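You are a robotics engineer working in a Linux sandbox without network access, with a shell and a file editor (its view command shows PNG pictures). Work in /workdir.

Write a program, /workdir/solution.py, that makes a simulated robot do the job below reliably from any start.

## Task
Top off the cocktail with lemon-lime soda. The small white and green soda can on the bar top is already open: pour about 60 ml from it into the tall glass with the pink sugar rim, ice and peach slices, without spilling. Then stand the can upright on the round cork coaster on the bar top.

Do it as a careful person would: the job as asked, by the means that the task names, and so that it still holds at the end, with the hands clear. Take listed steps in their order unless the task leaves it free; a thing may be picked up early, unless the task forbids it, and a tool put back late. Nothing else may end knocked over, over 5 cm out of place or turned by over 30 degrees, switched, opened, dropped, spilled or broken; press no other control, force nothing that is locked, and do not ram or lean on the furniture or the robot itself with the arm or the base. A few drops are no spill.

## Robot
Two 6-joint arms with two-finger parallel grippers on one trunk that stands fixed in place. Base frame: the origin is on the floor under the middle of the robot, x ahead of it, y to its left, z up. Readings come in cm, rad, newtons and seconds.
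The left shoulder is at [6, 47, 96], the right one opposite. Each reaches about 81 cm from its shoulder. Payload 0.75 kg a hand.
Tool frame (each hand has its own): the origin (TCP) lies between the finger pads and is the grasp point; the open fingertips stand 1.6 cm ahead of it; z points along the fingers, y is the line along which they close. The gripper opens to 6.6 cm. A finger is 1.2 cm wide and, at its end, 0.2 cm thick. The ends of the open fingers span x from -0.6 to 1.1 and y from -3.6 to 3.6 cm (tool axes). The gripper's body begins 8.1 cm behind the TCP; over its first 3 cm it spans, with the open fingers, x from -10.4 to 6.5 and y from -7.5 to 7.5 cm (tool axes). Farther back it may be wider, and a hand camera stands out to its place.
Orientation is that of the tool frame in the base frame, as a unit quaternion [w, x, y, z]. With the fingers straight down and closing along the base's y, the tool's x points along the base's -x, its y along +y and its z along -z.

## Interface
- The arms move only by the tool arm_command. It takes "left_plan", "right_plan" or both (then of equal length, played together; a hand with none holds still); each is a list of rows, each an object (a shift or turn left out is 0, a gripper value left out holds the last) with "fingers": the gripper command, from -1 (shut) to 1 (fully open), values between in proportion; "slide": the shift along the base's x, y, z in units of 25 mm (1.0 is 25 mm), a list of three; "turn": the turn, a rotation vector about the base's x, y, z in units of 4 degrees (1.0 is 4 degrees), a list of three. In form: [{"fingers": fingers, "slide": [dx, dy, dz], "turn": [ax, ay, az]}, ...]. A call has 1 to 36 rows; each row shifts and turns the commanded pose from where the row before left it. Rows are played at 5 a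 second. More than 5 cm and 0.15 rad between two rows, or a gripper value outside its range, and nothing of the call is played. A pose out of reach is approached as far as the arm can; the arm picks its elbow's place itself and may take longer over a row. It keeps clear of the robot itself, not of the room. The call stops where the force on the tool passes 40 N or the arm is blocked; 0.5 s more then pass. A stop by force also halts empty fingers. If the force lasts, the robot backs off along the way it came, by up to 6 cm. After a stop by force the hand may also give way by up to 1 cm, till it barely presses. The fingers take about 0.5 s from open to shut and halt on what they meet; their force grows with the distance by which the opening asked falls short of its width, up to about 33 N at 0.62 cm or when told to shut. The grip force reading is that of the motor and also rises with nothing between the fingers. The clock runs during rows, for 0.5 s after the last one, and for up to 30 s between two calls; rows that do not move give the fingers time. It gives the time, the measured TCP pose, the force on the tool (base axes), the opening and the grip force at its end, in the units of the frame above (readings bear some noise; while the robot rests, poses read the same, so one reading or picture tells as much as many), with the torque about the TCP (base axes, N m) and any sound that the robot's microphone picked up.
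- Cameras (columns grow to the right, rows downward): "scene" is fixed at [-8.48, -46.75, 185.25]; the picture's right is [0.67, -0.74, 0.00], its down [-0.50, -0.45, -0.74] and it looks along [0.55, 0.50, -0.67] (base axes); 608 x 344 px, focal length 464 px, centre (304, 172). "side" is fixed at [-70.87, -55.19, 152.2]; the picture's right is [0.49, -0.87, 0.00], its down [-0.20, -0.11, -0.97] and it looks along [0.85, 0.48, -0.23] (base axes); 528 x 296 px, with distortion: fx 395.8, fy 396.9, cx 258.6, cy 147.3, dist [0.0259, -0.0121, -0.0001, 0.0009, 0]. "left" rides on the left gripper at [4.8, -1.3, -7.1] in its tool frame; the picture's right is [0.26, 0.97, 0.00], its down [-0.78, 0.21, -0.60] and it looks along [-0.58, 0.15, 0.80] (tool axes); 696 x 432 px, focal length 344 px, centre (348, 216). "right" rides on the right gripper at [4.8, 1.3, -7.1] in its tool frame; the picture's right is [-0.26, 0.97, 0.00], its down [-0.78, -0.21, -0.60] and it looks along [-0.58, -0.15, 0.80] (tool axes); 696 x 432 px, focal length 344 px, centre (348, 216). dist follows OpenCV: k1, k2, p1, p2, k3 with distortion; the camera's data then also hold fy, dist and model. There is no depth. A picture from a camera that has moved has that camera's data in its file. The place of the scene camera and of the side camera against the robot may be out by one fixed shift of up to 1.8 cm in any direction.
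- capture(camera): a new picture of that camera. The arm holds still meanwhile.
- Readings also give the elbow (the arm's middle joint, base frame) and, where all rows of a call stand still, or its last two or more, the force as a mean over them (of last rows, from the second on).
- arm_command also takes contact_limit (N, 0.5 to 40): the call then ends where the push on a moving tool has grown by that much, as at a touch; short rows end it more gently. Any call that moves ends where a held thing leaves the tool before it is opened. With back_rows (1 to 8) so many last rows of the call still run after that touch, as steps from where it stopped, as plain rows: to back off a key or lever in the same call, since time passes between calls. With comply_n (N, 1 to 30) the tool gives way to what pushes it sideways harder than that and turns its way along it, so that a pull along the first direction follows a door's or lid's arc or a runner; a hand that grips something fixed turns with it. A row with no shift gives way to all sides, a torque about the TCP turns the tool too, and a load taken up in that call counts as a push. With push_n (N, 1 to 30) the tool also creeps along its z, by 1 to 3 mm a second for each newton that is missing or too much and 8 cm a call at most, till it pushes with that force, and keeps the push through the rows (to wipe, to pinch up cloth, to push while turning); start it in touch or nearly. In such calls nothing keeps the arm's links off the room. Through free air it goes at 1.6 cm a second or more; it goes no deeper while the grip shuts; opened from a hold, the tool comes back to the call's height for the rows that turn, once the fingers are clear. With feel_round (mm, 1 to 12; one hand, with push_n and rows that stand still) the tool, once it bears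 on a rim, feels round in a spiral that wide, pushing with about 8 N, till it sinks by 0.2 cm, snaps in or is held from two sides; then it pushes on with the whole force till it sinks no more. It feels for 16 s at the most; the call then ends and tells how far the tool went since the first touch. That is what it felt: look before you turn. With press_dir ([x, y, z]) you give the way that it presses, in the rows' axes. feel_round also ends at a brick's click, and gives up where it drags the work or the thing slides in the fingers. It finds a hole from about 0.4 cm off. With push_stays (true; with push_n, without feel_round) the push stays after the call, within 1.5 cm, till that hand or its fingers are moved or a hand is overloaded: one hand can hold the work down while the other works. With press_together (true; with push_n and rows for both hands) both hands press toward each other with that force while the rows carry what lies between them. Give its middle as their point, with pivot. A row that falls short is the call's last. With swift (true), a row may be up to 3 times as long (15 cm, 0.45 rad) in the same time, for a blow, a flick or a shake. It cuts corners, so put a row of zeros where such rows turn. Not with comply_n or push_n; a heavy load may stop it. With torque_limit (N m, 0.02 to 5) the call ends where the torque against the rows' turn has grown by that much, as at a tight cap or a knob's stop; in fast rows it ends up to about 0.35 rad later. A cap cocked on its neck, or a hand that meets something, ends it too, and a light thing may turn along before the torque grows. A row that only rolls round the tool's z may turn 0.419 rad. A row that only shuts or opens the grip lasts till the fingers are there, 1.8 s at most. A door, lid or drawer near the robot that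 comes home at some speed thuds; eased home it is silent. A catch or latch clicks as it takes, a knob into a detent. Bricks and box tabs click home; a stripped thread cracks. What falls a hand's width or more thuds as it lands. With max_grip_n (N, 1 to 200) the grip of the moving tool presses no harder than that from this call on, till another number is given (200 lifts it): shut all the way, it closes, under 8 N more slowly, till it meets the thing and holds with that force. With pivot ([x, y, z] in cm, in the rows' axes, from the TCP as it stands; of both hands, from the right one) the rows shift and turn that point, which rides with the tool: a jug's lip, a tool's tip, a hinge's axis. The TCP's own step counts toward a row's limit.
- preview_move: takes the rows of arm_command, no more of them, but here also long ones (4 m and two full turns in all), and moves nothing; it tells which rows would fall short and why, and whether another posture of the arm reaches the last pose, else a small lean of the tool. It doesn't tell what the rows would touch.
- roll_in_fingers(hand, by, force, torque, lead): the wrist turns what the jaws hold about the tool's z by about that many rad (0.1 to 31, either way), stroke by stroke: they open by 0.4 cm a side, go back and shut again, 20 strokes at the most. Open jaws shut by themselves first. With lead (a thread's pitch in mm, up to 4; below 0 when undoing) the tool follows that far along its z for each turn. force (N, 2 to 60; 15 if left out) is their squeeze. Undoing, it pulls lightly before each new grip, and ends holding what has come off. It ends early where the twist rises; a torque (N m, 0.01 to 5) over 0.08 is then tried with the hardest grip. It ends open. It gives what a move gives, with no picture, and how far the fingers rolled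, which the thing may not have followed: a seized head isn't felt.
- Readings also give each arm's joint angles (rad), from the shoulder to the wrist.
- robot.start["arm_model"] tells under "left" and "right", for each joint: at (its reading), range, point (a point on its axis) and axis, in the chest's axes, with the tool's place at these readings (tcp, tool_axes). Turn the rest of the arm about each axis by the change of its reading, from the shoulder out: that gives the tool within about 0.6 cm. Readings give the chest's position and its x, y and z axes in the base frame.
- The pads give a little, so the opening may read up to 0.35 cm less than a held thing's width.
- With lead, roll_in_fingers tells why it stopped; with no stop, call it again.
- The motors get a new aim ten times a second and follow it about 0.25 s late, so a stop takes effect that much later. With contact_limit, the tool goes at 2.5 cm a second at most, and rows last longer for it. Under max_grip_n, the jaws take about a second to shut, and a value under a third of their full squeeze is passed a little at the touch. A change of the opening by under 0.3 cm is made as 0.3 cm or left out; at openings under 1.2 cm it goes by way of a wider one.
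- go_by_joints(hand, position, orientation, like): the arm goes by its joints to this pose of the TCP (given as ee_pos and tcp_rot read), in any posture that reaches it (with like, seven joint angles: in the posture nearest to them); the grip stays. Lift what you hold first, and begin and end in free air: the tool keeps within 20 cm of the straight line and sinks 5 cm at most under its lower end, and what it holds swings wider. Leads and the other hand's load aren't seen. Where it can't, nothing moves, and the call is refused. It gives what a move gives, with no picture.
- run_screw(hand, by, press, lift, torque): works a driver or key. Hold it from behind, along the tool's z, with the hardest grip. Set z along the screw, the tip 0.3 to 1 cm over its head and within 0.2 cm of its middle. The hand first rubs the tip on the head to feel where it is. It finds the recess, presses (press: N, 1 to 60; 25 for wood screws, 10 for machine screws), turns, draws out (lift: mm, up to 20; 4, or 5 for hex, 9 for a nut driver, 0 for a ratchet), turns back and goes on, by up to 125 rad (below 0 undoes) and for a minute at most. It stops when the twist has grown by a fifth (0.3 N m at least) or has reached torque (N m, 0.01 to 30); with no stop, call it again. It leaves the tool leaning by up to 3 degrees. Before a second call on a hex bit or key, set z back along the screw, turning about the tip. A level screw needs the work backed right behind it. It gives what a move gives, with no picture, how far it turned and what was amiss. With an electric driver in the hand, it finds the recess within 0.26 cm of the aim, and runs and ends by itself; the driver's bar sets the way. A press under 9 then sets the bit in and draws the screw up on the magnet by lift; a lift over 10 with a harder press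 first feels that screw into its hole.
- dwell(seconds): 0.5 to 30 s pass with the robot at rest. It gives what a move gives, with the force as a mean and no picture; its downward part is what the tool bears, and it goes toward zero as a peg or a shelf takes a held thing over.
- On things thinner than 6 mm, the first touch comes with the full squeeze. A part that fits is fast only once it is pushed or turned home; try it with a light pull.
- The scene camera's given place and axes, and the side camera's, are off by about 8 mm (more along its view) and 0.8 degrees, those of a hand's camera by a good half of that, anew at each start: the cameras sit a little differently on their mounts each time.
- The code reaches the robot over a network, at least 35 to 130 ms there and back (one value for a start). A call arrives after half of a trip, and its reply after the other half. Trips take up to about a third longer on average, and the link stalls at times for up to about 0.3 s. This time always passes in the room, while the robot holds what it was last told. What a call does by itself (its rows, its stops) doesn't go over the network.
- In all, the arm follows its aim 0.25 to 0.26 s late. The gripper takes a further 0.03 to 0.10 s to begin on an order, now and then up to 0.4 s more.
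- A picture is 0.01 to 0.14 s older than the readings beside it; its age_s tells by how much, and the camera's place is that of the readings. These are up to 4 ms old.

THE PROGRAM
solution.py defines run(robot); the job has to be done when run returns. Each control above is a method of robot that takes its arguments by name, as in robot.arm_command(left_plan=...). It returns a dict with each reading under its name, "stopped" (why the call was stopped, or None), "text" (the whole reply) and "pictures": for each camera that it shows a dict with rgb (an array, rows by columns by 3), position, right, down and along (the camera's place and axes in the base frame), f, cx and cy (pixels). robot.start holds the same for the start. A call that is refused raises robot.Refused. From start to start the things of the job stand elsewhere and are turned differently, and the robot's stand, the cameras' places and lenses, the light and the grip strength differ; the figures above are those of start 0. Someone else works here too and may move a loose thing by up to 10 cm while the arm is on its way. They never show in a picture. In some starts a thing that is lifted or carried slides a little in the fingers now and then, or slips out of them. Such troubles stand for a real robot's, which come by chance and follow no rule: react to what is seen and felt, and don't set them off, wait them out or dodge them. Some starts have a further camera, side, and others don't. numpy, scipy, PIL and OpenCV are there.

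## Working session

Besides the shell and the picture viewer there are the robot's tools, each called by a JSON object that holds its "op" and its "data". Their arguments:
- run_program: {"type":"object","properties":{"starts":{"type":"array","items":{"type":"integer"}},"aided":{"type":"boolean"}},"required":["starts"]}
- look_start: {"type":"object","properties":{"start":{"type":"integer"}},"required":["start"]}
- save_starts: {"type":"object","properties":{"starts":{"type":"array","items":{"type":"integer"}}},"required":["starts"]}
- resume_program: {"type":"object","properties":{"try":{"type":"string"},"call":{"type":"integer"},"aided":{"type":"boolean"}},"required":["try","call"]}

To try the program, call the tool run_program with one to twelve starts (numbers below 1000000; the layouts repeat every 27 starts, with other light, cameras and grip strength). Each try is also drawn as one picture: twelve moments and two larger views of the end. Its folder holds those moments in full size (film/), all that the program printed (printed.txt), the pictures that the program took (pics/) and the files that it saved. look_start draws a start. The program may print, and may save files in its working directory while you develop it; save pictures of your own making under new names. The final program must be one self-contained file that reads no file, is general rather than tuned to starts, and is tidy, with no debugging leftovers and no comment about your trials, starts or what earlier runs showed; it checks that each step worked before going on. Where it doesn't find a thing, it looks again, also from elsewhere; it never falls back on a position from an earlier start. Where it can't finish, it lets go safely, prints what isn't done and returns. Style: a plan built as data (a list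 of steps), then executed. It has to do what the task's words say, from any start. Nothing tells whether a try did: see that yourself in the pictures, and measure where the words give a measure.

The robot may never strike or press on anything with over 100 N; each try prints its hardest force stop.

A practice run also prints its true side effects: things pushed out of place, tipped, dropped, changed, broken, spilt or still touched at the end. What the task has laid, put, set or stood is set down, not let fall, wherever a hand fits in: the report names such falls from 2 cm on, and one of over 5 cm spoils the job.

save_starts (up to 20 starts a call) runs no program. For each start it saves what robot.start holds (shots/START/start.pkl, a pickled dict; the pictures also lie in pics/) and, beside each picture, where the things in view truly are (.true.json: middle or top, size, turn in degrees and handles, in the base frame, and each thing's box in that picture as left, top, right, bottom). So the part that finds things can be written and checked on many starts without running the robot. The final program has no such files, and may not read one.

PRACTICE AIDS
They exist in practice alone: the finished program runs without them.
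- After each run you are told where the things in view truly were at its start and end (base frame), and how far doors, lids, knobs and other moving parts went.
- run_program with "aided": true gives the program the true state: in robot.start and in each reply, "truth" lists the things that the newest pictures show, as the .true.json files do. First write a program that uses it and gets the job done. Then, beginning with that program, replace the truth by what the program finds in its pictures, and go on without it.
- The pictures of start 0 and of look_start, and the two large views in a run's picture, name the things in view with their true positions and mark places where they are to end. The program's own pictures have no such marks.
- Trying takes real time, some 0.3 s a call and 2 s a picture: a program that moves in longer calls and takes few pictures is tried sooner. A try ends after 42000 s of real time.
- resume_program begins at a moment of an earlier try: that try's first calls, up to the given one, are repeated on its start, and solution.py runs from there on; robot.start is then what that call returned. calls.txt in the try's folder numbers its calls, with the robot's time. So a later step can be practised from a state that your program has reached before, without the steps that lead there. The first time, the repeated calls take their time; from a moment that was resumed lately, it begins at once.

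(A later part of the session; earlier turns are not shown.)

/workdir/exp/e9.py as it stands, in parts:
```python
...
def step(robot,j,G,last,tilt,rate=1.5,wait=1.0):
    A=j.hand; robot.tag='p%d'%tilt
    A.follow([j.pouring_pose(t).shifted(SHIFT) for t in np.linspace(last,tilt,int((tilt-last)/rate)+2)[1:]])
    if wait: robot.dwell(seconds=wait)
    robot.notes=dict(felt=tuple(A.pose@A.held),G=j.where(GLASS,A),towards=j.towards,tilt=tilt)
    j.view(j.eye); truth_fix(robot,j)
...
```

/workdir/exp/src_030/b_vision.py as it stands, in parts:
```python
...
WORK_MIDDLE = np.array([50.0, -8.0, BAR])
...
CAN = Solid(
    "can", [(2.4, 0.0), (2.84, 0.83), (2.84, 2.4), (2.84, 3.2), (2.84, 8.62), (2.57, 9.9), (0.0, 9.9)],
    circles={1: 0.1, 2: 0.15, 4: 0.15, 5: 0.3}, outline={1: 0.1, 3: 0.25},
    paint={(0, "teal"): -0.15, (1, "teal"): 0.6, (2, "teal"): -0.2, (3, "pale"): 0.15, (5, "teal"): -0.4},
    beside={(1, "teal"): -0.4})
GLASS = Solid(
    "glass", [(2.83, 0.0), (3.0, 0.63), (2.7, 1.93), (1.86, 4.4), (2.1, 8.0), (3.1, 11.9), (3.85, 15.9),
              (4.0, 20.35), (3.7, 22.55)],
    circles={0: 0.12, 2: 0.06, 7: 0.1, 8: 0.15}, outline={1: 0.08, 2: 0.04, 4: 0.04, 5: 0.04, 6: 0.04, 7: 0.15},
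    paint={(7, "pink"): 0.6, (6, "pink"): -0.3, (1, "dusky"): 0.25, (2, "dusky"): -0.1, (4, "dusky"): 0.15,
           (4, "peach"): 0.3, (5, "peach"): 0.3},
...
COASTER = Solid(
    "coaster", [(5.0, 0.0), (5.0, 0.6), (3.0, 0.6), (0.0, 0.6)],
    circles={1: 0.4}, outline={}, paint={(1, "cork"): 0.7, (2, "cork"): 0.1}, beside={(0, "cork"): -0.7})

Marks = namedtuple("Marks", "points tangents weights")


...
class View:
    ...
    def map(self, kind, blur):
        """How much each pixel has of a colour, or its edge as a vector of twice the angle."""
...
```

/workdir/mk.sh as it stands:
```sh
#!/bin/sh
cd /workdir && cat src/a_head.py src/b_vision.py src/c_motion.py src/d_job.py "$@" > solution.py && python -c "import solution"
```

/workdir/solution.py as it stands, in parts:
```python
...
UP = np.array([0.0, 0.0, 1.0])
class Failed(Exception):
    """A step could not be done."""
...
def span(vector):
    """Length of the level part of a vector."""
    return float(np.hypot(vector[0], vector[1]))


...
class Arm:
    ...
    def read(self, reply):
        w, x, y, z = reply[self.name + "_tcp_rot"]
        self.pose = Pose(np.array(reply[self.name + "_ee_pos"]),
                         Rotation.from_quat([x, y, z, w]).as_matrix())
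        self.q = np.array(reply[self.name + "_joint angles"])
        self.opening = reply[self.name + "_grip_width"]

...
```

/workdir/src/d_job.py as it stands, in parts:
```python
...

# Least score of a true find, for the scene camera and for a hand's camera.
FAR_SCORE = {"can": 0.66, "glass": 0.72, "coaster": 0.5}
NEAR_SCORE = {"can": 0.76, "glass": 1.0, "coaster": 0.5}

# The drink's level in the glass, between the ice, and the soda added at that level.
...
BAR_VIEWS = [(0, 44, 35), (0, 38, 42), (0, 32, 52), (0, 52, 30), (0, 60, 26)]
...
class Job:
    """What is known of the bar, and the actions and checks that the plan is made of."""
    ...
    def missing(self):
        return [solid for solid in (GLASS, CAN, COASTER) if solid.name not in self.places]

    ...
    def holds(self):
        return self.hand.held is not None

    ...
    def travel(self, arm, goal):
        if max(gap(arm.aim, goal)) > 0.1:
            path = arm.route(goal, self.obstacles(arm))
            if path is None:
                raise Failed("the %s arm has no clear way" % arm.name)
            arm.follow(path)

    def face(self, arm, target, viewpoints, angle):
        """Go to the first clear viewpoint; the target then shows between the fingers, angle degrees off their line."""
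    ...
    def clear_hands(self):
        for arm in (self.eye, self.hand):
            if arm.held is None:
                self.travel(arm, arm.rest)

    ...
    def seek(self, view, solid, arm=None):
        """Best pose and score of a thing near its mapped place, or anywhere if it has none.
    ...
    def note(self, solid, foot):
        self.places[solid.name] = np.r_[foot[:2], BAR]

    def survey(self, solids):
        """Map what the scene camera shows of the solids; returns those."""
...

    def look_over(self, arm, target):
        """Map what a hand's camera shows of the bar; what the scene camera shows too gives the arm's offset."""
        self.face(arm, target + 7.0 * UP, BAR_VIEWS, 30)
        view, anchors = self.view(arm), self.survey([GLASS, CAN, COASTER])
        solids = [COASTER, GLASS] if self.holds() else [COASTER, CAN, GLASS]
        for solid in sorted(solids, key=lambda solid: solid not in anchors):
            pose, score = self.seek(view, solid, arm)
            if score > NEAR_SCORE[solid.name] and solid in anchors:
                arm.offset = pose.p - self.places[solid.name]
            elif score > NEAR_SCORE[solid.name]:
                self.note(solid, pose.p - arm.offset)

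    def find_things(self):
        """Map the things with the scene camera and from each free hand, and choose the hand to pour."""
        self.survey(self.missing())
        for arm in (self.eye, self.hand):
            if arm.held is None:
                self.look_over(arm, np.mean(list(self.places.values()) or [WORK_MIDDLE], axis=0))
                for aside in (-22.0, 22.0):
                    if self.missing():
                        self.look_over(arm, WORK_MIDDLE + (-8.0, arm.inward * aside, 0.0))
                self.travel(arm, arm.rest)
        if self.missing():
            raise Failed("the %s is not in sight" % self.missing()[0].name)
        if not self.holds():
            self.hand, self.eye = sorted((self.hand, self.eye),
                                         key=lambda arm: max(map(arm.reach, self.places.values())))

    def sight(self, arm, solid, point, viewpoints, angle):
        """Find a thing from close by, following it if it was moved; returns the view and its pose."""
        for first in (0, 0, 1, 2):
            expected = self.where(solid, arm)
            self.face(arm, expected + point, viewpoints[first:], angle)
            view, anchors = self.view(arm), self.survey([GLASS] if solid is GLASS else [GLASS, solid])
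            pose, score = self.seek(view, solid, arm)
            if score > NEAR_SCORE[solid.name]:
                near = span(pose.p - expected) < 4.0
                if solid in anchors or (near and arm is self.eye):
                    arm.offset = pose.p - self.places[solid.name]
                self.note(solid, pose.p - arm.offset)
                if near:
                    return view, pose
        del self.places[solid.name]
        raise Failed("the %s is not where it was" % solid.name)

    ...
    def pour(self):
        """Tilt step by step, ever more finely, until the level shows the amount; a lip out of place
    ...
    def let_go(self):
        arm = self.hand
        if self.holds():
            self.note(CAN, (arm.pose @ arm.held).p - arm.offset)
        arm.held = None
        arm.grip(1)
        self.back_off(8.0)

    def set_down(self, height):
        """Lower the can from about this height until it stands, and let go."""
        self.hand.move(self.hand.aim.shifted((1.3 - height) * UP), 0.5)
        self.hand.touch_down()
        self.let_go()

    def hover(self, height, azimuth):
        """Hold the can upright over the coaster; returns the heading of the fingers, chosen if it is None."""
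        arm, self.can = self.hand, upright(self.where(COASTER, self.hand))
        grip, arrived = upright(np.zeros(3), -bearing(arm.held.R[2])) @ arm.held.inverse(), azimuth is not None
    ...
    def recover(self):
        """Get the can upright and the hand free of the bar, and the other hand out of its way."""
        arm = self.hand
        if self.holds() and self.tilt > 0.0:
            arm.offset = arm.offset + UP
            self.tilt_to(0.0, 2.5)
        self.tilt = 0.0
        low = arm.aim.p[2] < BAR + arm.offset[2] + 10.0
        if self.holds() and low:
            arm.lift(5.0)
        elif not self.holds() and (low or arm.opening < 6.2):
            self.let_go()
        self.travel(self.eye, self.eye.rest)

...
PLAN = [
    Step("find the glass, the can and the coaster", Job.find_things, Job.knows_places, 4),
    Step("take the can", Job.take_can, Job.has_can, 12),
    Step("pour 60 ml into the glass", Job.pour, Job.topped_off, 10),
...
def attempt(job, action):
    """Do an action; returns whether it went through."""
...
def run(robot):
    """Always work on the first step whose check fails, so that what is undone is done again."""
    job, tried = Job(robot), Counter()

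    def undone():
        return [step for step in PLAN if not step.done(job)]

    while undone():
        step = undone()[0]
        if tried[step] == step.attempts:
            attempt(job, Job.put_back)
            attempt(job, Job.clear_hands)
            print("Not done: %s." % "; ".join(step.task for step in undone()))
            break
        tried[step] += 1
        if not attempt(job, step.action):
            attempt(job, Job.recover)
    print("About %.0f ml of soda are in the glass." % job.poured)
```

```bash
cd /workdir && python - <<'E'
def sub(path, old, new):
    t=open(path).read(); assert t.count(old)==1,(path,old,t.count(old)); open(path,'w').write(t.replace(old,new))
d='src/d_job.py'; b='src/b_vision.py'
sub(b,'''
Marks = namedtuple''','''SOLIDS = (GLASS, CAN, COASTER)

Marks = namedtuple''')
sub(d,'''# Least score of a true find, for the scene camera and for a hand's camera.
FAR_SCORE = {"can": 0.66, "glass": 0.72, "coaster": 0.5}
NEAR_SCORE = {"can": 0.76, "glass": 1.0, "coaster": 0.5}
''','''# Least score of a find: for the scene camera, for a hand's camera, and for a thing in full view of the latter.
FAR_SCORE = {"can": 0.72, "glass": 0.72, "coaster": 0.5}
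NEAR_SCORE = {"can": 0.76, "glass": 1.0, "coaster": 0.5}
FULL_SCORE = {"can": 0.9, "glass": 1.08, "coaster": 0.75}
''')
sub(d,"for solid in (GLASS, CAN, COASTER) if solid.name not in self.places]","for solid in SOLIDS if solid.name not in self.places]")
t=open(d).read(); i=t.index('    def look_over('); j=t.index('    def sight(')
t=t[:i]+'''    def look_over(self, arm, target):
        """Map what is missing from a hand's camera; what is mapped already gives the arm's offset."""
        self.face(arm, target + 7.0 * UP, BAR_VIEWS, 30)
        view, missing = self.view(arm), self.missing()
        fits = [(solid, *self.seek(view, solid, arm)) for solid in SOLIDS]
        shifts = [pose.p - self.places[solid.name] for solid, pose, score in fits
                  if solid not in missing and score > FULL_SCORE[solid.name]]
        arm.offset = np.median([shift for shift in shifts if span(shift) < 7.5] or [arm.offset], axis=0)
        for solid, pose, score in fits:
            if solid in missing and score > NEAR_SCORE[solid.name]:
                self.note(solid, pose.p - arm.offset)

    def find_things(self):
        """Map the things with the scene camera and from each free hand, and choose the hand to pour."""
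        if not self.places:
            self.survey(SOLIDS)
        for arm in (self.eye, self.hand):
            if arm.held is None:
                self.look_over(arm, np.mean(list(self.places.values()) or [WORK_MIDDLE], axis=0))
                for aside in (-22.0, 22.0):
                    if self.missing():
                        self.look_over(arm, WORK_MIDDLE + (-8.0, arm.inward * aside, 0.0))
                self.travel(arm, arm.rest)
        self.survey(SOLIDS)
        if self.missing():
            raise Failed("the %s is not in sight" % self.missing()[0].name)
        if not self.holds():
            self.hand, self.eye = sorted((self.hand, self.eye),
                                         key=lambda arm: max(map(arm.reach, self.places.values())))

'''+t[j:]
open(d,'w').write(t)
sub(d,'''        """Get the can upright and the hand free of the bar, and the other hand out of its way."""''',
'''        """Get the can upright and the hands free of the bar; a can that is not held has to be found anew."""''')
sub(d,'''            self.let_go()
        self.travel(self.eye, self.eye.rest)
''','''            self.let_go()
        self.clear_hands()
        if not self.holds() and not self.placed:
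            self.places.pop("can", None)
''')
sub(d,'''    job, tried = Job(robot), Counter()
''','''    job, failures = Job(robot), Counter()
''')
sub(d,'''        if tried[step] == step.attempts:
''','''        if failures[step] == step.attempts:
''')
sub(d,'''        tried[step] += 1
        if not attempt(job, step.action):
            attempt(job, Job.recover)
''','''        if not attempt(job, step.action):
            attempt(job, Job.recover)
        failures[step] += not step.done(job)
''')
sub(d,"Job.has_can, 12)","Job.has_can, 8)")
sub(d,"Job.knows_places, 4)","Job.knows_places, 3)")
E
./mk.sh && awk 'length>120 {print FILENAME": "FNR": "length}' solution.py; sed -n '/^def run/,$p' solution.py; cd tools; (python fake.py 0 > /tmp/f0 2>&1 &  python fake.py 1 > /tmp/f1 2>&1; wait); cut -c1-130 /tmp/f0 /tmp/f1; sed -n 1,60p fake2.py
```

```text
def run(robot):
    """Always work on the first step whose check fails, so that what is undone is done again."""
    job, failures = Job(robot), Counter()

    def undone():
        return [step for step in PLAN if not step.done(job)]

    while undone():
        step = undone()[0]
        if failures[step] == step.attempts:
            attempt(job, Job.put_back)
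            attempt(job, Job.clear_hands)
            print("Not done: %s." % "; ".join(step.task for step in undone()))
            break
        if not attempt(job, step.action):
            attempt(job, Job.recover)
        failures[step] += not step.done(job)
    print("About %.0f ml of soda are in the glass." % job.poured)
0 r 144s off 0.0 T T rel136 d32 | elbow 0.69(look_o) bar 1.79(let_go) 
2 r 142s off 0.0 lco- T T rel136 d32 | elbow 0.58(look_o) 
4 r 143s off 0.0 T T rel134 d32 |  
6 r 115s off 0.0 T rel136 d32 |  
8 l 100s off 0.0 rel136 d33 | elbow 0.55(stand_) arm 4.79(stand_) bar 1.79(let_go) glass 3.28(pour) 
10 r 144s off 0.0 T T rel136 d32 |  
12 r 118s off 0.0 T rel136 d32 |  
14 r 98s off 0.0 rel136 d32 | elbow 0.68(approa) 
16 r 121s off 0.0 T rel136 d32 |  
18 r 118s off 0.0 T rel136 d32 |  
20 r 121s off 0.0 T rel136 d32 |  
22 r 121s off 0.0 T rel136 d32 |  
24 r 97s off 0.0 rel136 d32 |  
26 r 117s off 0.0 T rel136 d32 | glass 3.27(turn_c) 
1 r 118s off 0.0 T rel136 d32 |  
3 l 120s off 0.0 T rel136 d32 | elbow 0.63(grasp) 
5 r 121s off 0.0 T rel136 d32 |  
7 r 125s off 0.2 T rel136 d32 | elbow 0.62(stand_) things 3.01(look_o) bar 1.79(let_go) 
9 r 92s off 0.0 rel136 d32 |  
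11 r 98s off 0.0 rel136 d32 | bar 1.79(let_go) 
13 r 121s off 0.0 T rel136 d32 | elbow 0.65(look_o) 
15 r 99s off 0.0 rel136 d32 | elbow 0.74(look_o) 
17 r 96s off 0.0 lco- rel136 d32 |  
19 r 113s off 0.0 T rel136 d32 |  
21 r 142s off 0.0 T T rel136 d32 | elbow 0.68(look_o) 
23 r 96s off 0.0 rel136 d32 |  
25 r 141s off 0.0 T T rel136 d32 | elbow 0.69(look_o) 
"""Disturbances in the kinematic fake."""
from fake import *
import copy
def at(tag,k,fn):
    c=[0]
    def e(r,a):
        if r.tag==tag:
            c[0]+=1
            if c[0]>=k: return fn(r,a)
    return e
def move(name,rnd):
    def f(r,a):
        if name=='can' and any(x.held is not None for x in r.arms.values()): return
        for _ in range(200):
            t=r.things[name]; p=t.p+rnd.uniform(5,10)*heading(rnd.uniform(0,360))
            if all(span(p-o.p)>11 for n,o in r.things.items() if n!=name) and (np.linalg.norm(r.other[:,:2]-p[:2],axis=1)-r.other[:,3]).min()>8 and all(x.clearance([x.q],ball_row(p+2*UP,p+(21 if name=='glass' else 7)*UP,4.2))>2 for x in r.arms.values()): break
        r.things[name]=Pose(p,t.R); r.notes.append('MOVE'+name+str(np.round((p-t.p)[:2]))); return True
    return f
def slide(r,a):
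    if a.held is None: return
    a.held=a.held.shifted(-3*a.held.R[:,2]); r.notes.append('SLIDE'); return True
def slip(r,a):
    if a.held is None: return
    c=r.things['can']; p=np.r_[c.p[:2],BAR]
    if span(p-r.things['glass'].p)<10: return
    r.things['can']=upright(p,bearing(c.R[:,0])+20); a.held=None; a.opening=0; r.notes.append('SLIP'); return True
part=int(sys.argv[1]); rnd=np.random.default_rng(int(sys.argv[2])*2+part)
for s in range(part,27,2):
    kind=rnd.choice(sys.argv[3].split(','))
    if kind in('can','glass','coaster'):
        tag=rnd.choice({'can':['look_over','read_lid','grasp'],'glass':['look_over','read_lid','grasp','approach_glass','line_up'],'coaster':['grasp','pour','stand_on_coaster']}[kind]); ev=at(tag,rnd.integers(1,4),move(kind,rnd))
    else:
        tag=rnd.choice(['turn_can','take_can','approach_glass','pour','stand_on_coaster']); ev=at(tag,rnd.integers(1,3),{'slide':slide,'slip':slip}[kind])
    print(kind,tag,end=': ')
    try: go(s,[ev])
    except Exception as e: import traceback; traceback.print_exc(file=sys.stdout)
```

```bash
cd /workdir && sed -i 's/Job.has_can, 8)/Job.has_can, 10)/' src/d_job.py && ./mk.sh && cd tools && (python fake2.py 0 11 can,glass,coaster,slide,slip,slip > /tmp/f0 2>&1 &  python fake2.py 1 11 can,glass,coaster,slide,slip,slip > /tmp/f1 2>&1; wait); cut -c1-230 /tmp/f0 /tmp/f1
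```

```text
slip take_can: 0 r 144s off 0.0 T T rel136 d32 | elbow 0.69(look_o) bar 1.79(let_go) 
glass line_up: 2 r 143s off 0.0 lco- T T MOVEglass[-8.  2.] rel147 d32 | elbow 0.58(look_o) 
can grasp: 4 r 163s off 0.0 T MOVEcan[-6. -5.] T T rel134 d32 | elbow 0.65(look_o) {'the can is not where it was': 1}
slip approach_glass: 6 r 140s off 0.0 T SLIP rel136 d32 |  {'the can slipped out of the fingers': 1}
coaster pour: 8 l 101s off 0.0 rel136 d33 MOVEcoaster[ 2. -6.] | elbow 0.55(stand_) arm 5.43(stand_) bar 1.79(let_go) glass 3.28(pour) 
glass read_lid: 10 r 142s off 0.0 T MOVEglass[-4.  4.] T rel136 d32 |  
slide stand_on_coaster: 12 r 145s off 0.0 T rel136 d32 SLIDE |  {'the can has slid in the fingers': 1}
coaster pour: 14 r 99s off 0.0 rel136 d32 MOVEcoaster[-5. -0.] | elbow 0.68(approa) 
coaster stand_on_coaster: 16 r 129s off 0.0 T rel136 d32 MOVEcoaster[-4.  4.] |  {'the coaster is not where it was': 1}
coaster grasp: 18 r 121s off 0.0 T MOVEcoaster[0. 7.] rel136 d32 |  
slip stand_on_coaster: 20 r 150s off 0.0 T rel136 d32 SLIP |  {'the can slipped out of the fingers': 1}
glass look_over: 22 r 122s off 0.0 MOVEglass[-3. -7.] T rel136 d32 |  
can grasp: 24 r 115s off 0.0 MOVEcan[-6.  2.] rel136 d32 | elbow 0.69(look_o) {'the can is not where it was': 1}
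slip take_can: 26 r 141s off 0.0 T SLIP rel136 d32 | glass 3.27(turn_c) {'the can slipped out of the fingers': 1}
can grasp: 1 r 133s off 0.0 T MOVEcan[4. 4.] T rel136 d32 |  {'the can is not where it was': 1}
slide turn_can: 3 l 119s off 0.0 T SLIDE rel136 d32 | elbow 0.63(grasp) 
slide stand_on_coaster: 5 r 153s off 0.0 T rel136 d32 SLIDE | wrist 0.27(put_ba) jump -0.58(put_ba) {'the can has slid in the fingers': 1}
glass read_lid: 7 r 143s off 0.2 MOVEglass[-8.  2.] T T rel136 d32 | elbow 0.62(stand_) things 3.01(look_o) bar 1.79(let_go) glass 1.52(stand_) 
slip approach_glass: 9 r 92s off 0.0 rel136 d32 |  
coaster pour: 11 r 101s off 0.0 rel136 d32 MOVEcoaster[-2.  7.] | elbow 0.62(stand_) bar 1.79(let_go) 
can read_lid: 13 r 124s off 0.0 MOVEcan[-6. -6.] T rel136 d32 | elbow 0.65(look_o) 
slide turn_can: 15 r 99s off 0.0 rel136 d32 | elbow 0.74(look_o) 
glass look_over: 17 r 99s off 0.0 MOVEglass[ 5. -6.] lco- rel136 d33 | glass 3.28(pour) 
slide turn_can: 19 r 112s off 0.0 T SLIDE rel136 d32 |  
coaster grasp: 21 r 144s off 0.0 T MOVEcoaster[-4. -4.] T rel136 d32 | elbow 0.68(look_o) 
slip approach_glass: 23 r 96s off 0.0 rel136 d32 |  
can grasp: 25 r 141s off 0.0 T MOVEcan[ 5. -6.] T rel136 d32 | elbow 0.65(look_o) {'the can is not where it was': 1}
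```

```bash
cd /workdir && ./mk.sh && wc -l solution.py && cat solution.py | sed -n 1,400p
```

```text
1144 solution.py
"""Top off the cocktail with 60 ml of soda, then stand the can on the coaster.

One hand takes the can from the side, first turning it on the bar until its mouth
lies towards a finger, and pours by rolling. The other hand's camera watches: it
lines the can up with the glass and reads the level of the drink.
Lengths are in cm, volumes in ml, and angles in degrees except for joint angles.
"""
from collections import Counter, namedtuple

import cv2
import numpy as np
from scipy.ndimage import gaussian_filter1d, uniform_filter1d
from scipy.spatial.transform import Rotation

UP = np.array([0.0, 0.0, 1.0])


class Failed(Exception):
    """A step could not be done."""


# ---------------------------------------------------------------- geometry

def unit(v):
    return v / np.linalg.norm(v, axis=-1, keepdims=True)


def spin(vector):
    """Rotation matrix of a rotation vector (rad)."""
    return cv2.Rodrigues(np.asarray(vector, float))[0]


def turn_of(matrix):
    """Rotation vector (rad) of a rotation matrix."""
    return Rotation.from_matrix(matrix).as_rotvec()


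def yawed(angle):
    return spin(UP * np.radians(angle))


def pitched(angle):
    return spin([0.0, np.radians(angle), 0.0])


def heading(angle):
    return yawed(angle)[:, 0]


def bearing(vector):
    return float(np.degrees(np.arctan2(vector[1], vector[0])))


def wrap(angle):
    return (angle + 180.0) % 360.0 - 180.0


def span(vector):
    """Length of the level part of a vector."""
    return float(np.hypot(vector[0], vector[1]))


def lean(axis):
    """Angle between a direction and the vertical."""
    return float(np.degrees(np.arccos(np.clip(axis[2], -1.0, 1.0))))


class Pose(namedtuple("Pose", "p R")):
    """A frame: its origin p and its axes, the columns of R."""

    def __matmul__(self, other):
        return Pose(self.p + self.R @ other.p, self.R @ other.R)

    def inverse(self):
        return Pose(-self.R.T @ self.p, self.R.T)

    def carry(self, points):
        return np.asarray(points, float) @ self.R.T + self.p

    def shifted(self, by):
        return Pose(self.p + by, self.R)


def upright(foot, yaw=0.0):
    return Pose(np.array(foot, float), yawed(yaw))


def hand_pose(point, azimuth, pitch):
    """Tool at a point, its fingers heading along azimuth and dipping by pitch."""
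    return Pose(np.array(point, float), yawed(azimuth) @ pitched(90.0 + pitch))


def blend(a, b, share):
    return Pose(a.p + share * (b.p - a.p), spin(share * turn_of(b.R @ a.R.T)) @ a.R)


def gap(a, b):
    """Distance and angle between two poses."""
    return np.linalg.norm(b.p - a.p), np.degrees(np.linalg.norm(turn_of(b.R @ a.R.T)))


# ---------------------------------------------------------------- seeing

BAR = 94.5                              # height of the bar top
WORK_MIDDLE = np.array([50.0, -8.0, BAR])
WORK_SPREAD = (26.0, 48.0)              # half the size of the part of the bar that is searched
YAWS = np.arange(0.0, 360.0, 3.0)
SWARM = 120                             # poses that compete in a fit

# A colour is a soft range of redness, yellowness and lightness, relative to the bar top.
ANY = (-9, -8, 8, 9)
COLOURS = {
    "teal": ((-9, -8, -0.25, -0.08), (-0.5, -0.3, 0.05, 0.2), (-9, -8, -0.3, 0.0)),
    "pink": ((0.05, 0.12, 0.3, 0.45), (-0.2, -0.08, 0.04, 0.1), (-1.3, -0.9, 0.3, 0.5)),
    "cork": ((0.02, 0.08, 0.2, 0.3), (0.08, 0.17, 0.35, 0.5), (-0.9, -0.55, 0.3, 0.5)),
    "peach": ((0.0, 0.08, 0.3, 0.42), (0.2, 0.4, 8, 9), (-1.2, -0.8, 8, 9)),
    "dusky": (ANY, ANY, (-1.3, -0.9, -0.35, -0.1)),
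    "pale": ((-0.2, -0.1, 0.04, 0.1), (-0.3, -0.2, 0.08, 0.16), (-1.0, -0.5, 8, 9)),
}

# A round thing: its profile (radius, height) from the foot over the top, the weights of the
# circles at the profile's corners, and the weights of colours on its stretches and beside them.
Solid = namedtuple("Solid", "name profile circles outline paint beside")
CAN = Solid(
    "can", [(2.4, 0.0), (2.84, 0.83), (2.84, 2.4), (2.84, 3.2), (2.84, 8.62), (2.57, 9.9), (0.0, 9.9)],
    circles={1: 0.1, 2: 0.15, 4: 0.15, 5: 0.3}, outline={1: 0.1, 3: 0.25},
    paint={(0, "teal"): -0.15, (1, "teal"): 0.6, (2, "teal"): -0.2, (3, "pale"): 0.15, (5, "teal"): -0.4},
    beside={(1, "teal"): -0.4})
GLASS = Solid(
    "glass", [(2.83, 0.0), (3.0, 0.63), (2.7, 1.93), (1.86, 4.4), (2.1, 8.0), (3.1, 11.9), (3.85, 15.9),
              (4.0, 20.35), (3.7, 22.55)],
    circles={0: 0.12, 2: 0.06, 7: 0.1, 8: 0.15}, outline={1: 0.08, 2: 0.04, 4: 0.04, 5: 0.04, 6: 0.04, 7: 0.15},
    paint={(7, "pink"): 0.6, (6, "pink"): -0.3, (1, "dusky"): 0.25, (2, "dusky"): -0.1, (4, "dusky"): 0.15,
           (4, "peach"): 0.3, (5, "peach"): 0.3},
    beside={(7, "pink"): -0.4, (1, "dusky"): -0.15, (4, "dusky"): -0.1})
COASTER = Solid(
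    "coaster", [(5.0, 0.0), (5.0, 0.6), (3.0, 0.6), (0.0, 0.6)],
    circles={1: 0.4}, outline={}, paint={(1, "cork"): 0.7, (2, "cork"): 0.1}, beside={(0, "cork"): -0.7})
SOLIDS = (GLASS, CAN, COASTER)

Marks = namedtuple("Marks", "points tangents weights")


def circle(radius, height, angles):
    return np.stack(np.broadcast_arrays(radius * np.cos(angles), radius * np.sin(angles), height), axis=-1)


def mirrored_lines(*lines):
    """Edge marks along polygonal lines and along their mirror images in y."""
    points, tangents = [], []
    for line in [np.multiply(line, (1, side, 1)) for line in lines for side in (-1, 1)]:
        for a, b in zip(line, line[1:]):
            count = int(np.linalg.norm(b - a) / 0.12) + 1
            points += list(a + np.outer((np.arange(count) + 0.5) / count, b - a))
            tangents += [unit(b - a)] * count
    return {"edge": Marks(np.array(points), np.array(tangents), np.full(len(points), 1 / len(points)))}


LID = mirrored_lines(
    [(0.35, 0.4, 9.7), (-1.25, 0.6, 9.7), (-1.62, 0.35, 9.7), (-1.65, 0.0, 9.7)],
    [(0.55, 0.0, 9.65), (0.55, 0.45, 9.65), (1.45, 1.3, 9.65)],
    [(0.72, 0.0, 9.4), (0.9, 0.6, 9.4), (1.4, 0.88, 9.4), (1.9, 0.6, 9.4), (2.08, 0.0, 9.4)])
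FINGERS = mirrored_lines(
    [(-0.7, 3.3, 0.0), (-0.45, 3.3, 1.6), (0.45, 3.3, 1.6)], [(0.45, 3.82, 1.6), (0.92, 4.1, 0.0)])


def marks_of(solid, away, above):
    """Where a solid shows edges and colours to an eye at (away, 0, above) in its frame."""
    profile, found = np.array(solid.profile), {}

    def limb(stretch, radius, height):
        """Angle from the front at which the surface turns out of sight."""
        widening, rise = profile[stretch + 1] - profile[stretch]
        return np.arccos(np.clip((radius + widening * (above - height) / max(rise, 1e-6)) / away, -1, 1))

    def along(stretch, count):
        shares = (np.arange(count)[:, None] + 0.5) / count
        return (profile[stretch] + shares * (profile[stretch + 1] - profile[stretch])).T

    def add(kind, points, weight, tangents=0.0):
        points = points.reshape(-1, 3)
        found.setdefault(kind, []).append(
            (points, np.broadcast_to(tangents, points.shape), np.full(len(points), weight / len(points))))

    for corner, weight in solid.circles.items():
        radius, height = profile[corner]
        on_top = height == profile[-1, 1] and above > height
        shown = np.pi if on_top else limb(max(corner - 1, 0), radius, height)
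        angles = np.linspace(-0.97, 0.97, 40 if on_top else 20) * shown
        add("edge", circle(radius, height, angles), weight, circle(1.0, 0.0, angles + np.pi / 2))
    for stretch, weight in solid.outline.items():
        radius, height = along(stretch, 8)
        widening, rise = unit(profile[stretch + 1] - profile[stretch])
        for side in (-1, 1):
            angles = side * limb(stretch, radius, height)
            add("edge", circle(radius, height, angles), weight / 2, circle(widening, rise, angles))
    for (stretch, colour), weight in solid.paint.items():
        radius, height = along(stretch, 3)
        angles = np.linspace(-0.88, 0.88, 11)[:, None] * limb(stretch, radius, height)
        add(colour, circle(radius, height, angles), weight)
    for (stretch, colour), weight in solid.beside.items():
        radius, height = along(stretch, 3)
        angles = np.array([-1.0, 1.0])[:, None] * limb(stretch, radius, height)
        if solid is COASTER:
            angles = np.linspace(-np.pi, np.pi, 12, endpoint=False)[:, None]
        add(colour, circle(radius + np.array([0.2, 0.9])[:, None, None], height, angles), weight)
    return {kind: Marks(*map(np.concatenate, zip(*parts))) for kind, parts in found.items()}


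class View:
    """One picture, its camera, and the fitting of solids to it."""

    def __init__(self, picture, shift=0.0):
        self.camera = Pose(np.array(picture["position"]) + shift,
                           np.array([picture["right"], picture["down"], picture["along"]]).T)
        self.focal, self.centre = picture["f"], np.array([picture["cx"], picture["cy"]]) - 0.5
        self.rgb = picture["rgb"].astype(np.float32)
        self.log = np.log(self.rgb / self.bar_colour() + 0.12) - np.float32(np.log(1.12))
        self.maps = {}

    def pixels(self, points):
        local = (points - self.camera.p) @ self.camera.R
        return self.focal * local[..., :2] / np.maximum(local[..., 2:], 0.1) + self.centre

    def sample(self, image, points):
        """Values of an image where points (rows by columns by 3) appear; zero outside it."""
        return cv2.remap(image, self.pixels(points).astype(np.float32), None, cv2.INTER_LINEAR)

    def bar_colour(self):
        colours = self.sample(self.rgb, grid(WORK_MIDDLE, (20, 35, 0), 0.7)[None])[0]
        colours = colours[(colours[:, 1] > 70) & (colours.max(axis=1) < 250)]
        if len(colours) < 100:
            colours = self.rgb[self.rgb.max(axis=2) < 250]
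        return np.median(colours[colours[:, 1] >= 0.7 * np.percentile(colours[:, 1], 80)], axis=0)

    def map(self, kind, blur):
        """How much each pixel has of a colour, or its edge as a vector of twice the angle."""
        if (kind, blur) not in self.maps:
            if kind == "edge":
                smooth = cv2.GaussianBlur(self.log, (0, 0), blur)
                down, right = np.gradient(smooth * np.float32(blur ** 0.7), axis=(0, 1))
                doubled = np.dstack([(right ** 2 - down ** 2).sum(axis=2), (2 * right * down).sum(axis=2)])
                strength = np.sqrt(np.linalg.norm(doubled, axis=2, keepdims=True)) + 1e-6
                image = doubled / (strength * (strength + 0.05))
            else:
                red, green, blue = cv2.split(cv2.GaussianBlur(self.log, (0, 0), 0.8))
                shares = [np.interp(channel, limits, (0, 1, 1, 0))
                          for channel, limits in zip((red - green, green - blue, green), COLOURS[kind])]
                image = cv2.GaussianBlur(np.prod(shares, axis=0), (0, 0), blur)
            self.maps[kind, blur] = image.astype(np.float32)
        return self.maps[kind, blur]

    def match(self, marks, origins, frames, coarseness):
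        """How well the picture shows marks at each origin, with the rows of its frame as axes."""
        pixels = coarseness * self.focal / np.median(np.linalg.norm(origins - self.camera.p, axis=1))
        blur = 0.8 * 1.5 ** max(0, round(np.log(pixels / 0.8) / np.log(1.5)))
        total = np.zeros(len(origins))
        for kind, (points, tangents, weights) in marks.items():
            points = origins[:, None] + points @ frames
            values = self.sample(self.map(kind, blur), points)
            if kind == "edge":
                run = unit(self.pixels(points + 0.05 * tangents @ frames) - self.pixels(points) + 1e-9)
                values = (values[..., 0] * (run[..., 1] ** 2 - run[..., 0] ** 2)
                          - values[..., 1] * 2 * run[..., 0] * run[..., 1])
            total += values @ weights
        return total

    def find(self, solid, guess, spread, sway=0.0):
        """Best pose of a solid within spread cm and about sway degrees of a guess, and its score."""
        def rate(places, coarseness):
            feet, tips = places[:, :3], places[:, 3:]
            axes = unit(guess.R[:, 2] + np.radians(sway) * tips @ guess.R[:, :2].T)
            above = ((self.camera.p - feet) * axes).sum(axis=1, keepdims=True)
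            front = self.camera.p - feet - above * axes
            marks = marks_of(solid, np.median(np.linalg.norm(front, axis=1)), np.median(above))
            frames = np.stack([unit(front), np.cross(axes, unit(front)), axes], axis=1)
            stray = np.maximum(np.abs(feet - guess.p) - spread, 0.0).sum(axis=1)
            return self.match(marks, feet, frames, coarseness) - stray - 0.01 * (tips ** 2).sum(axis=1)

        step = max(0.3, (np.prod(np.maximum(spread, 0.5)) / 1200) ** (1 / 3))
        places = np.pad(grid(guess.p, spread, step), ((0, 0), (0, 2)))
        best, score = evolve(rate, places, np.r_[np.minimum(spread, step / 4), 0.5, 0.5], step / 3)
        return Pose(best[:3], guess.R @ spin(np.radians(sway) * np.array([-best[4], best[3], 0.0]))), score

    def mouth(self, can):
        """How well the can's lid fits with its mouth turned to each of the YAWS."""
        frames = np.array([(can.R @ yawed(yaw - bearing(can.R[:, 0]))).T for yaw in YAWS])
        return np.max([self.match(LID, np.tile(origin, (len(YAWS), 1)), frames, 0.03)
                       for origin in grid(can.p, (0.21, 0.21, 0.0), 0.07)], axis=0)

    def mount_error(self, tool):
        """How far the open fingers appear from their place in the tool frame, and the score."""
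        def rate(shifts, coarseness):
            return (self.match(FINGERS, tool.carry(shifts), tool.R.T, coarseness / 3)
                    - 0.02 * (shifts ** 2).sum(axis=1))

        return evolve(rate, grid(np.zeros(3), (1.3, 1.3, 1.3), 0.2), np.full(3, 0.05), 0.2)


class Gauge:
    """Reads the drink's level, which shows as a thin line round the glass, darker and less red."""

    HEIGHTS = np.arange(4.0, 18.0, 0.05)

    def __init__(self, view, glass):
        front = glass @ upright(np.zeros(3), bearing(glass.inverse().carry(view.camera.p)))
        radii = np.interp(self.HEIGHTS, *np.array(GLASS.profile).T[::-1])
        self.wall = front.carry(circle(radii[:, None], self.HEIGHTS[:, None], np.linspace(-1.25, 1.25, 48)))
        self.before = view.sample(view.log, self.wall)

    def level(self, view, lowest):
        """Height of a line, from lowest on, that is new since the first view; None if there is none."""
        now, marks = view.sample(view.log, self.wall), []
        for wall in (now, now - self.before):
            for shade, contrast in ((wall[..., 0], 0.03), (wall[..., 0] - wall[..., 1], 0.01)):
                dip = gaussian_filter1d(shade, 7.0, axis=0) - gaussian_filter1d(shade, 2.0, axis=0)
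                marks.append(np.tanh(uniform_filter1d(dip, 3, axis=1) / contrast).mean(axis=1))
        line = np.mean(marks, axis=0) * (self.HEIGHTS >= lowest)
        return self.HEIGHTS[line.argmax()] if line.max() > 0.48 else None


class Label:
    """The print on the held can as the holding hand's camera sees it, which shifts if the can slides."""

    def __init__(self, view, can):
        front = can @ upright(np.zeros(3), bearing(can.inverse().carry(view.camera.p)))
        wall = front.carry(circle(CAN.profile[2][0], np.linspace(2.0, 8.5, 9)[:, None], np.linspace(-0.9, 0.9, 9)))
        outline = cv2.convexHull(view.pixels(wall).reshape(-1, 2).astype(np.int32))
        self.scale = np.linalg.norm(wall - view.camera.p, axis=-1).mean() / view.focal
        mask = cv2.fillConvexPoly(np.zeros(view.rgb.shape[:2], np.uint8), outline, 1)
        self.spots, self.looks = self.features(view, mask)

    @staticmethod
    def features(view, mask=None):
        fine, coarse = (cv2.GaussianBlur(view.log[..., 0], (0, 0), blur) for blur in (0.7, 12.0))
        detail = np.clip(128 + 200 * (fine - coarse), 0, 255).astype(np.uint8)
        return cv2.SIFT_create(contrastThreshold=0.02).detectAndCompute(detail, mask)

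    def slide(self, view):
        """How far the print has moved since the first view; infinite if it is not found again."""
        spots, looks = self.features(view)
        if min(len(spots), len(self.spots)) < 2:
            return np.inf
        shifts = [np.subtract(spots[best.trainIdx].pt, self.spots[best.queryIdx].pt)
                  for best, second in cv2.BFMatcher().knnMatch(self.looks, looks, k=2)
                  if best.distance < 0.7 * second.distance]
        return self.scale * np.median(np.linalg.norm(shifts, axis=1)) if len(shifts) >= 15 else np.inf


def evolve(rate, places, jitter, coarseness):
    """Best place and its merit: the places are scattered and sifted, then bred on ever finer pictures."""
    random = np.random.default_rng(0)
    for kept, count, scatter in ((600, 3600, 2.5), (150, 3600, 1.5), (SWARM, SWARM, 0.5)):
        ranked = places[np.argsort(-rate(places, coarseness))]
        places = np.resize(ranked[:kept], (count, len(jitter)))
        places += scatter * jitter * random.normal(size=places.shape)
    swarm = places
    for coarseness in (0.2, 0.1, 0.04):
        merit = rate(swarm, coarseness)
        for _ in range(14):
            leaders = swarm[random.choice(np.argsort(merit)[-SWARM // 6:], SWARM)]
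            stride = random.uniform(0.2, 0.8, (SWARM, 1))
            trials = swarm + stride * (leaders - swarm + random.permutation(swarm) - random.permutation(swarm))
            rating = rate(trials, coarseness)
            better = rating > merit
            swarm[better], merit[better] = trials[better], rating[better]
    return swarm[merit.argmax()], merit.max()


def grid(middle, spread, step):
    ticks = [np.arange(-(half // step), half // step + 1) * step for half in spread]
    return middle + np.stack(np.meshgrid(*ticks), axis=-1).reshape(-1, 3)


# ---------------------------------------------------------------- arms

# Balls (x, y, z, radius in the tool frame) that cover fingers, rail, mount, camera and wrist.
HAND_BALLS = np.array(
    [(x, side * y, z, r) for side in (-1, 1)
     for x, y, z, r in ((0, 3.4, 0.8, 0.8), (0, 3.8, -1.5, 1.2), (0, 4.4, -4.0, 1.6), (0, 5.0, -6.5, 2.0),
                        (-2.0, 4.4, -5.0, 1.5), (0, 5.4, -9.6, 2.6), (0, 2.0, -9.6, 2.8))]
    + [(-4.5, 0, -11.0, 2.6), (-8.0, 0, -10.5, 3.0), (4.6, 0, -8.6, 2.2), (0, 0, -14.0, 4.0)])
LENS = np.array([4.8, 1.3, -7.1])       # the right hand's camera in the tool frame; the left one mirrors it
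SHOULDER, ELBOW, WRIST = 1, 3, 5        # indices of the joints that bend
SHOULDER_LAG = 0.00062  # rad by which friction holds it back on the way up, per cm of reach
LOAD_SAG = 0.00010      # rad by which the can draws it down, per cm of reach
WRIST_BACK = 20.0       # distance from the fingers' grasp point to the wrist
STRETCH = 59.2          # from shoulder to wrist; a straighter arm reads its own friction as a collision
LEAST_GRIP = 4.0        # opening below which the fingers are not round the can


class Chain:
    """Forward and inverse kinematics of one arm."""

    def __init__(self, model, chest):
        self.at = np.array(model["at"])
        self.limits = np.array(model["range"])
        self.moving = [i for i, axis in enumerate(model["axis"]) if any(axis)]
        self.points = chest.carry(model["point"])
        self.axes = np.array(model["axis"]) @ chest.R.T
```

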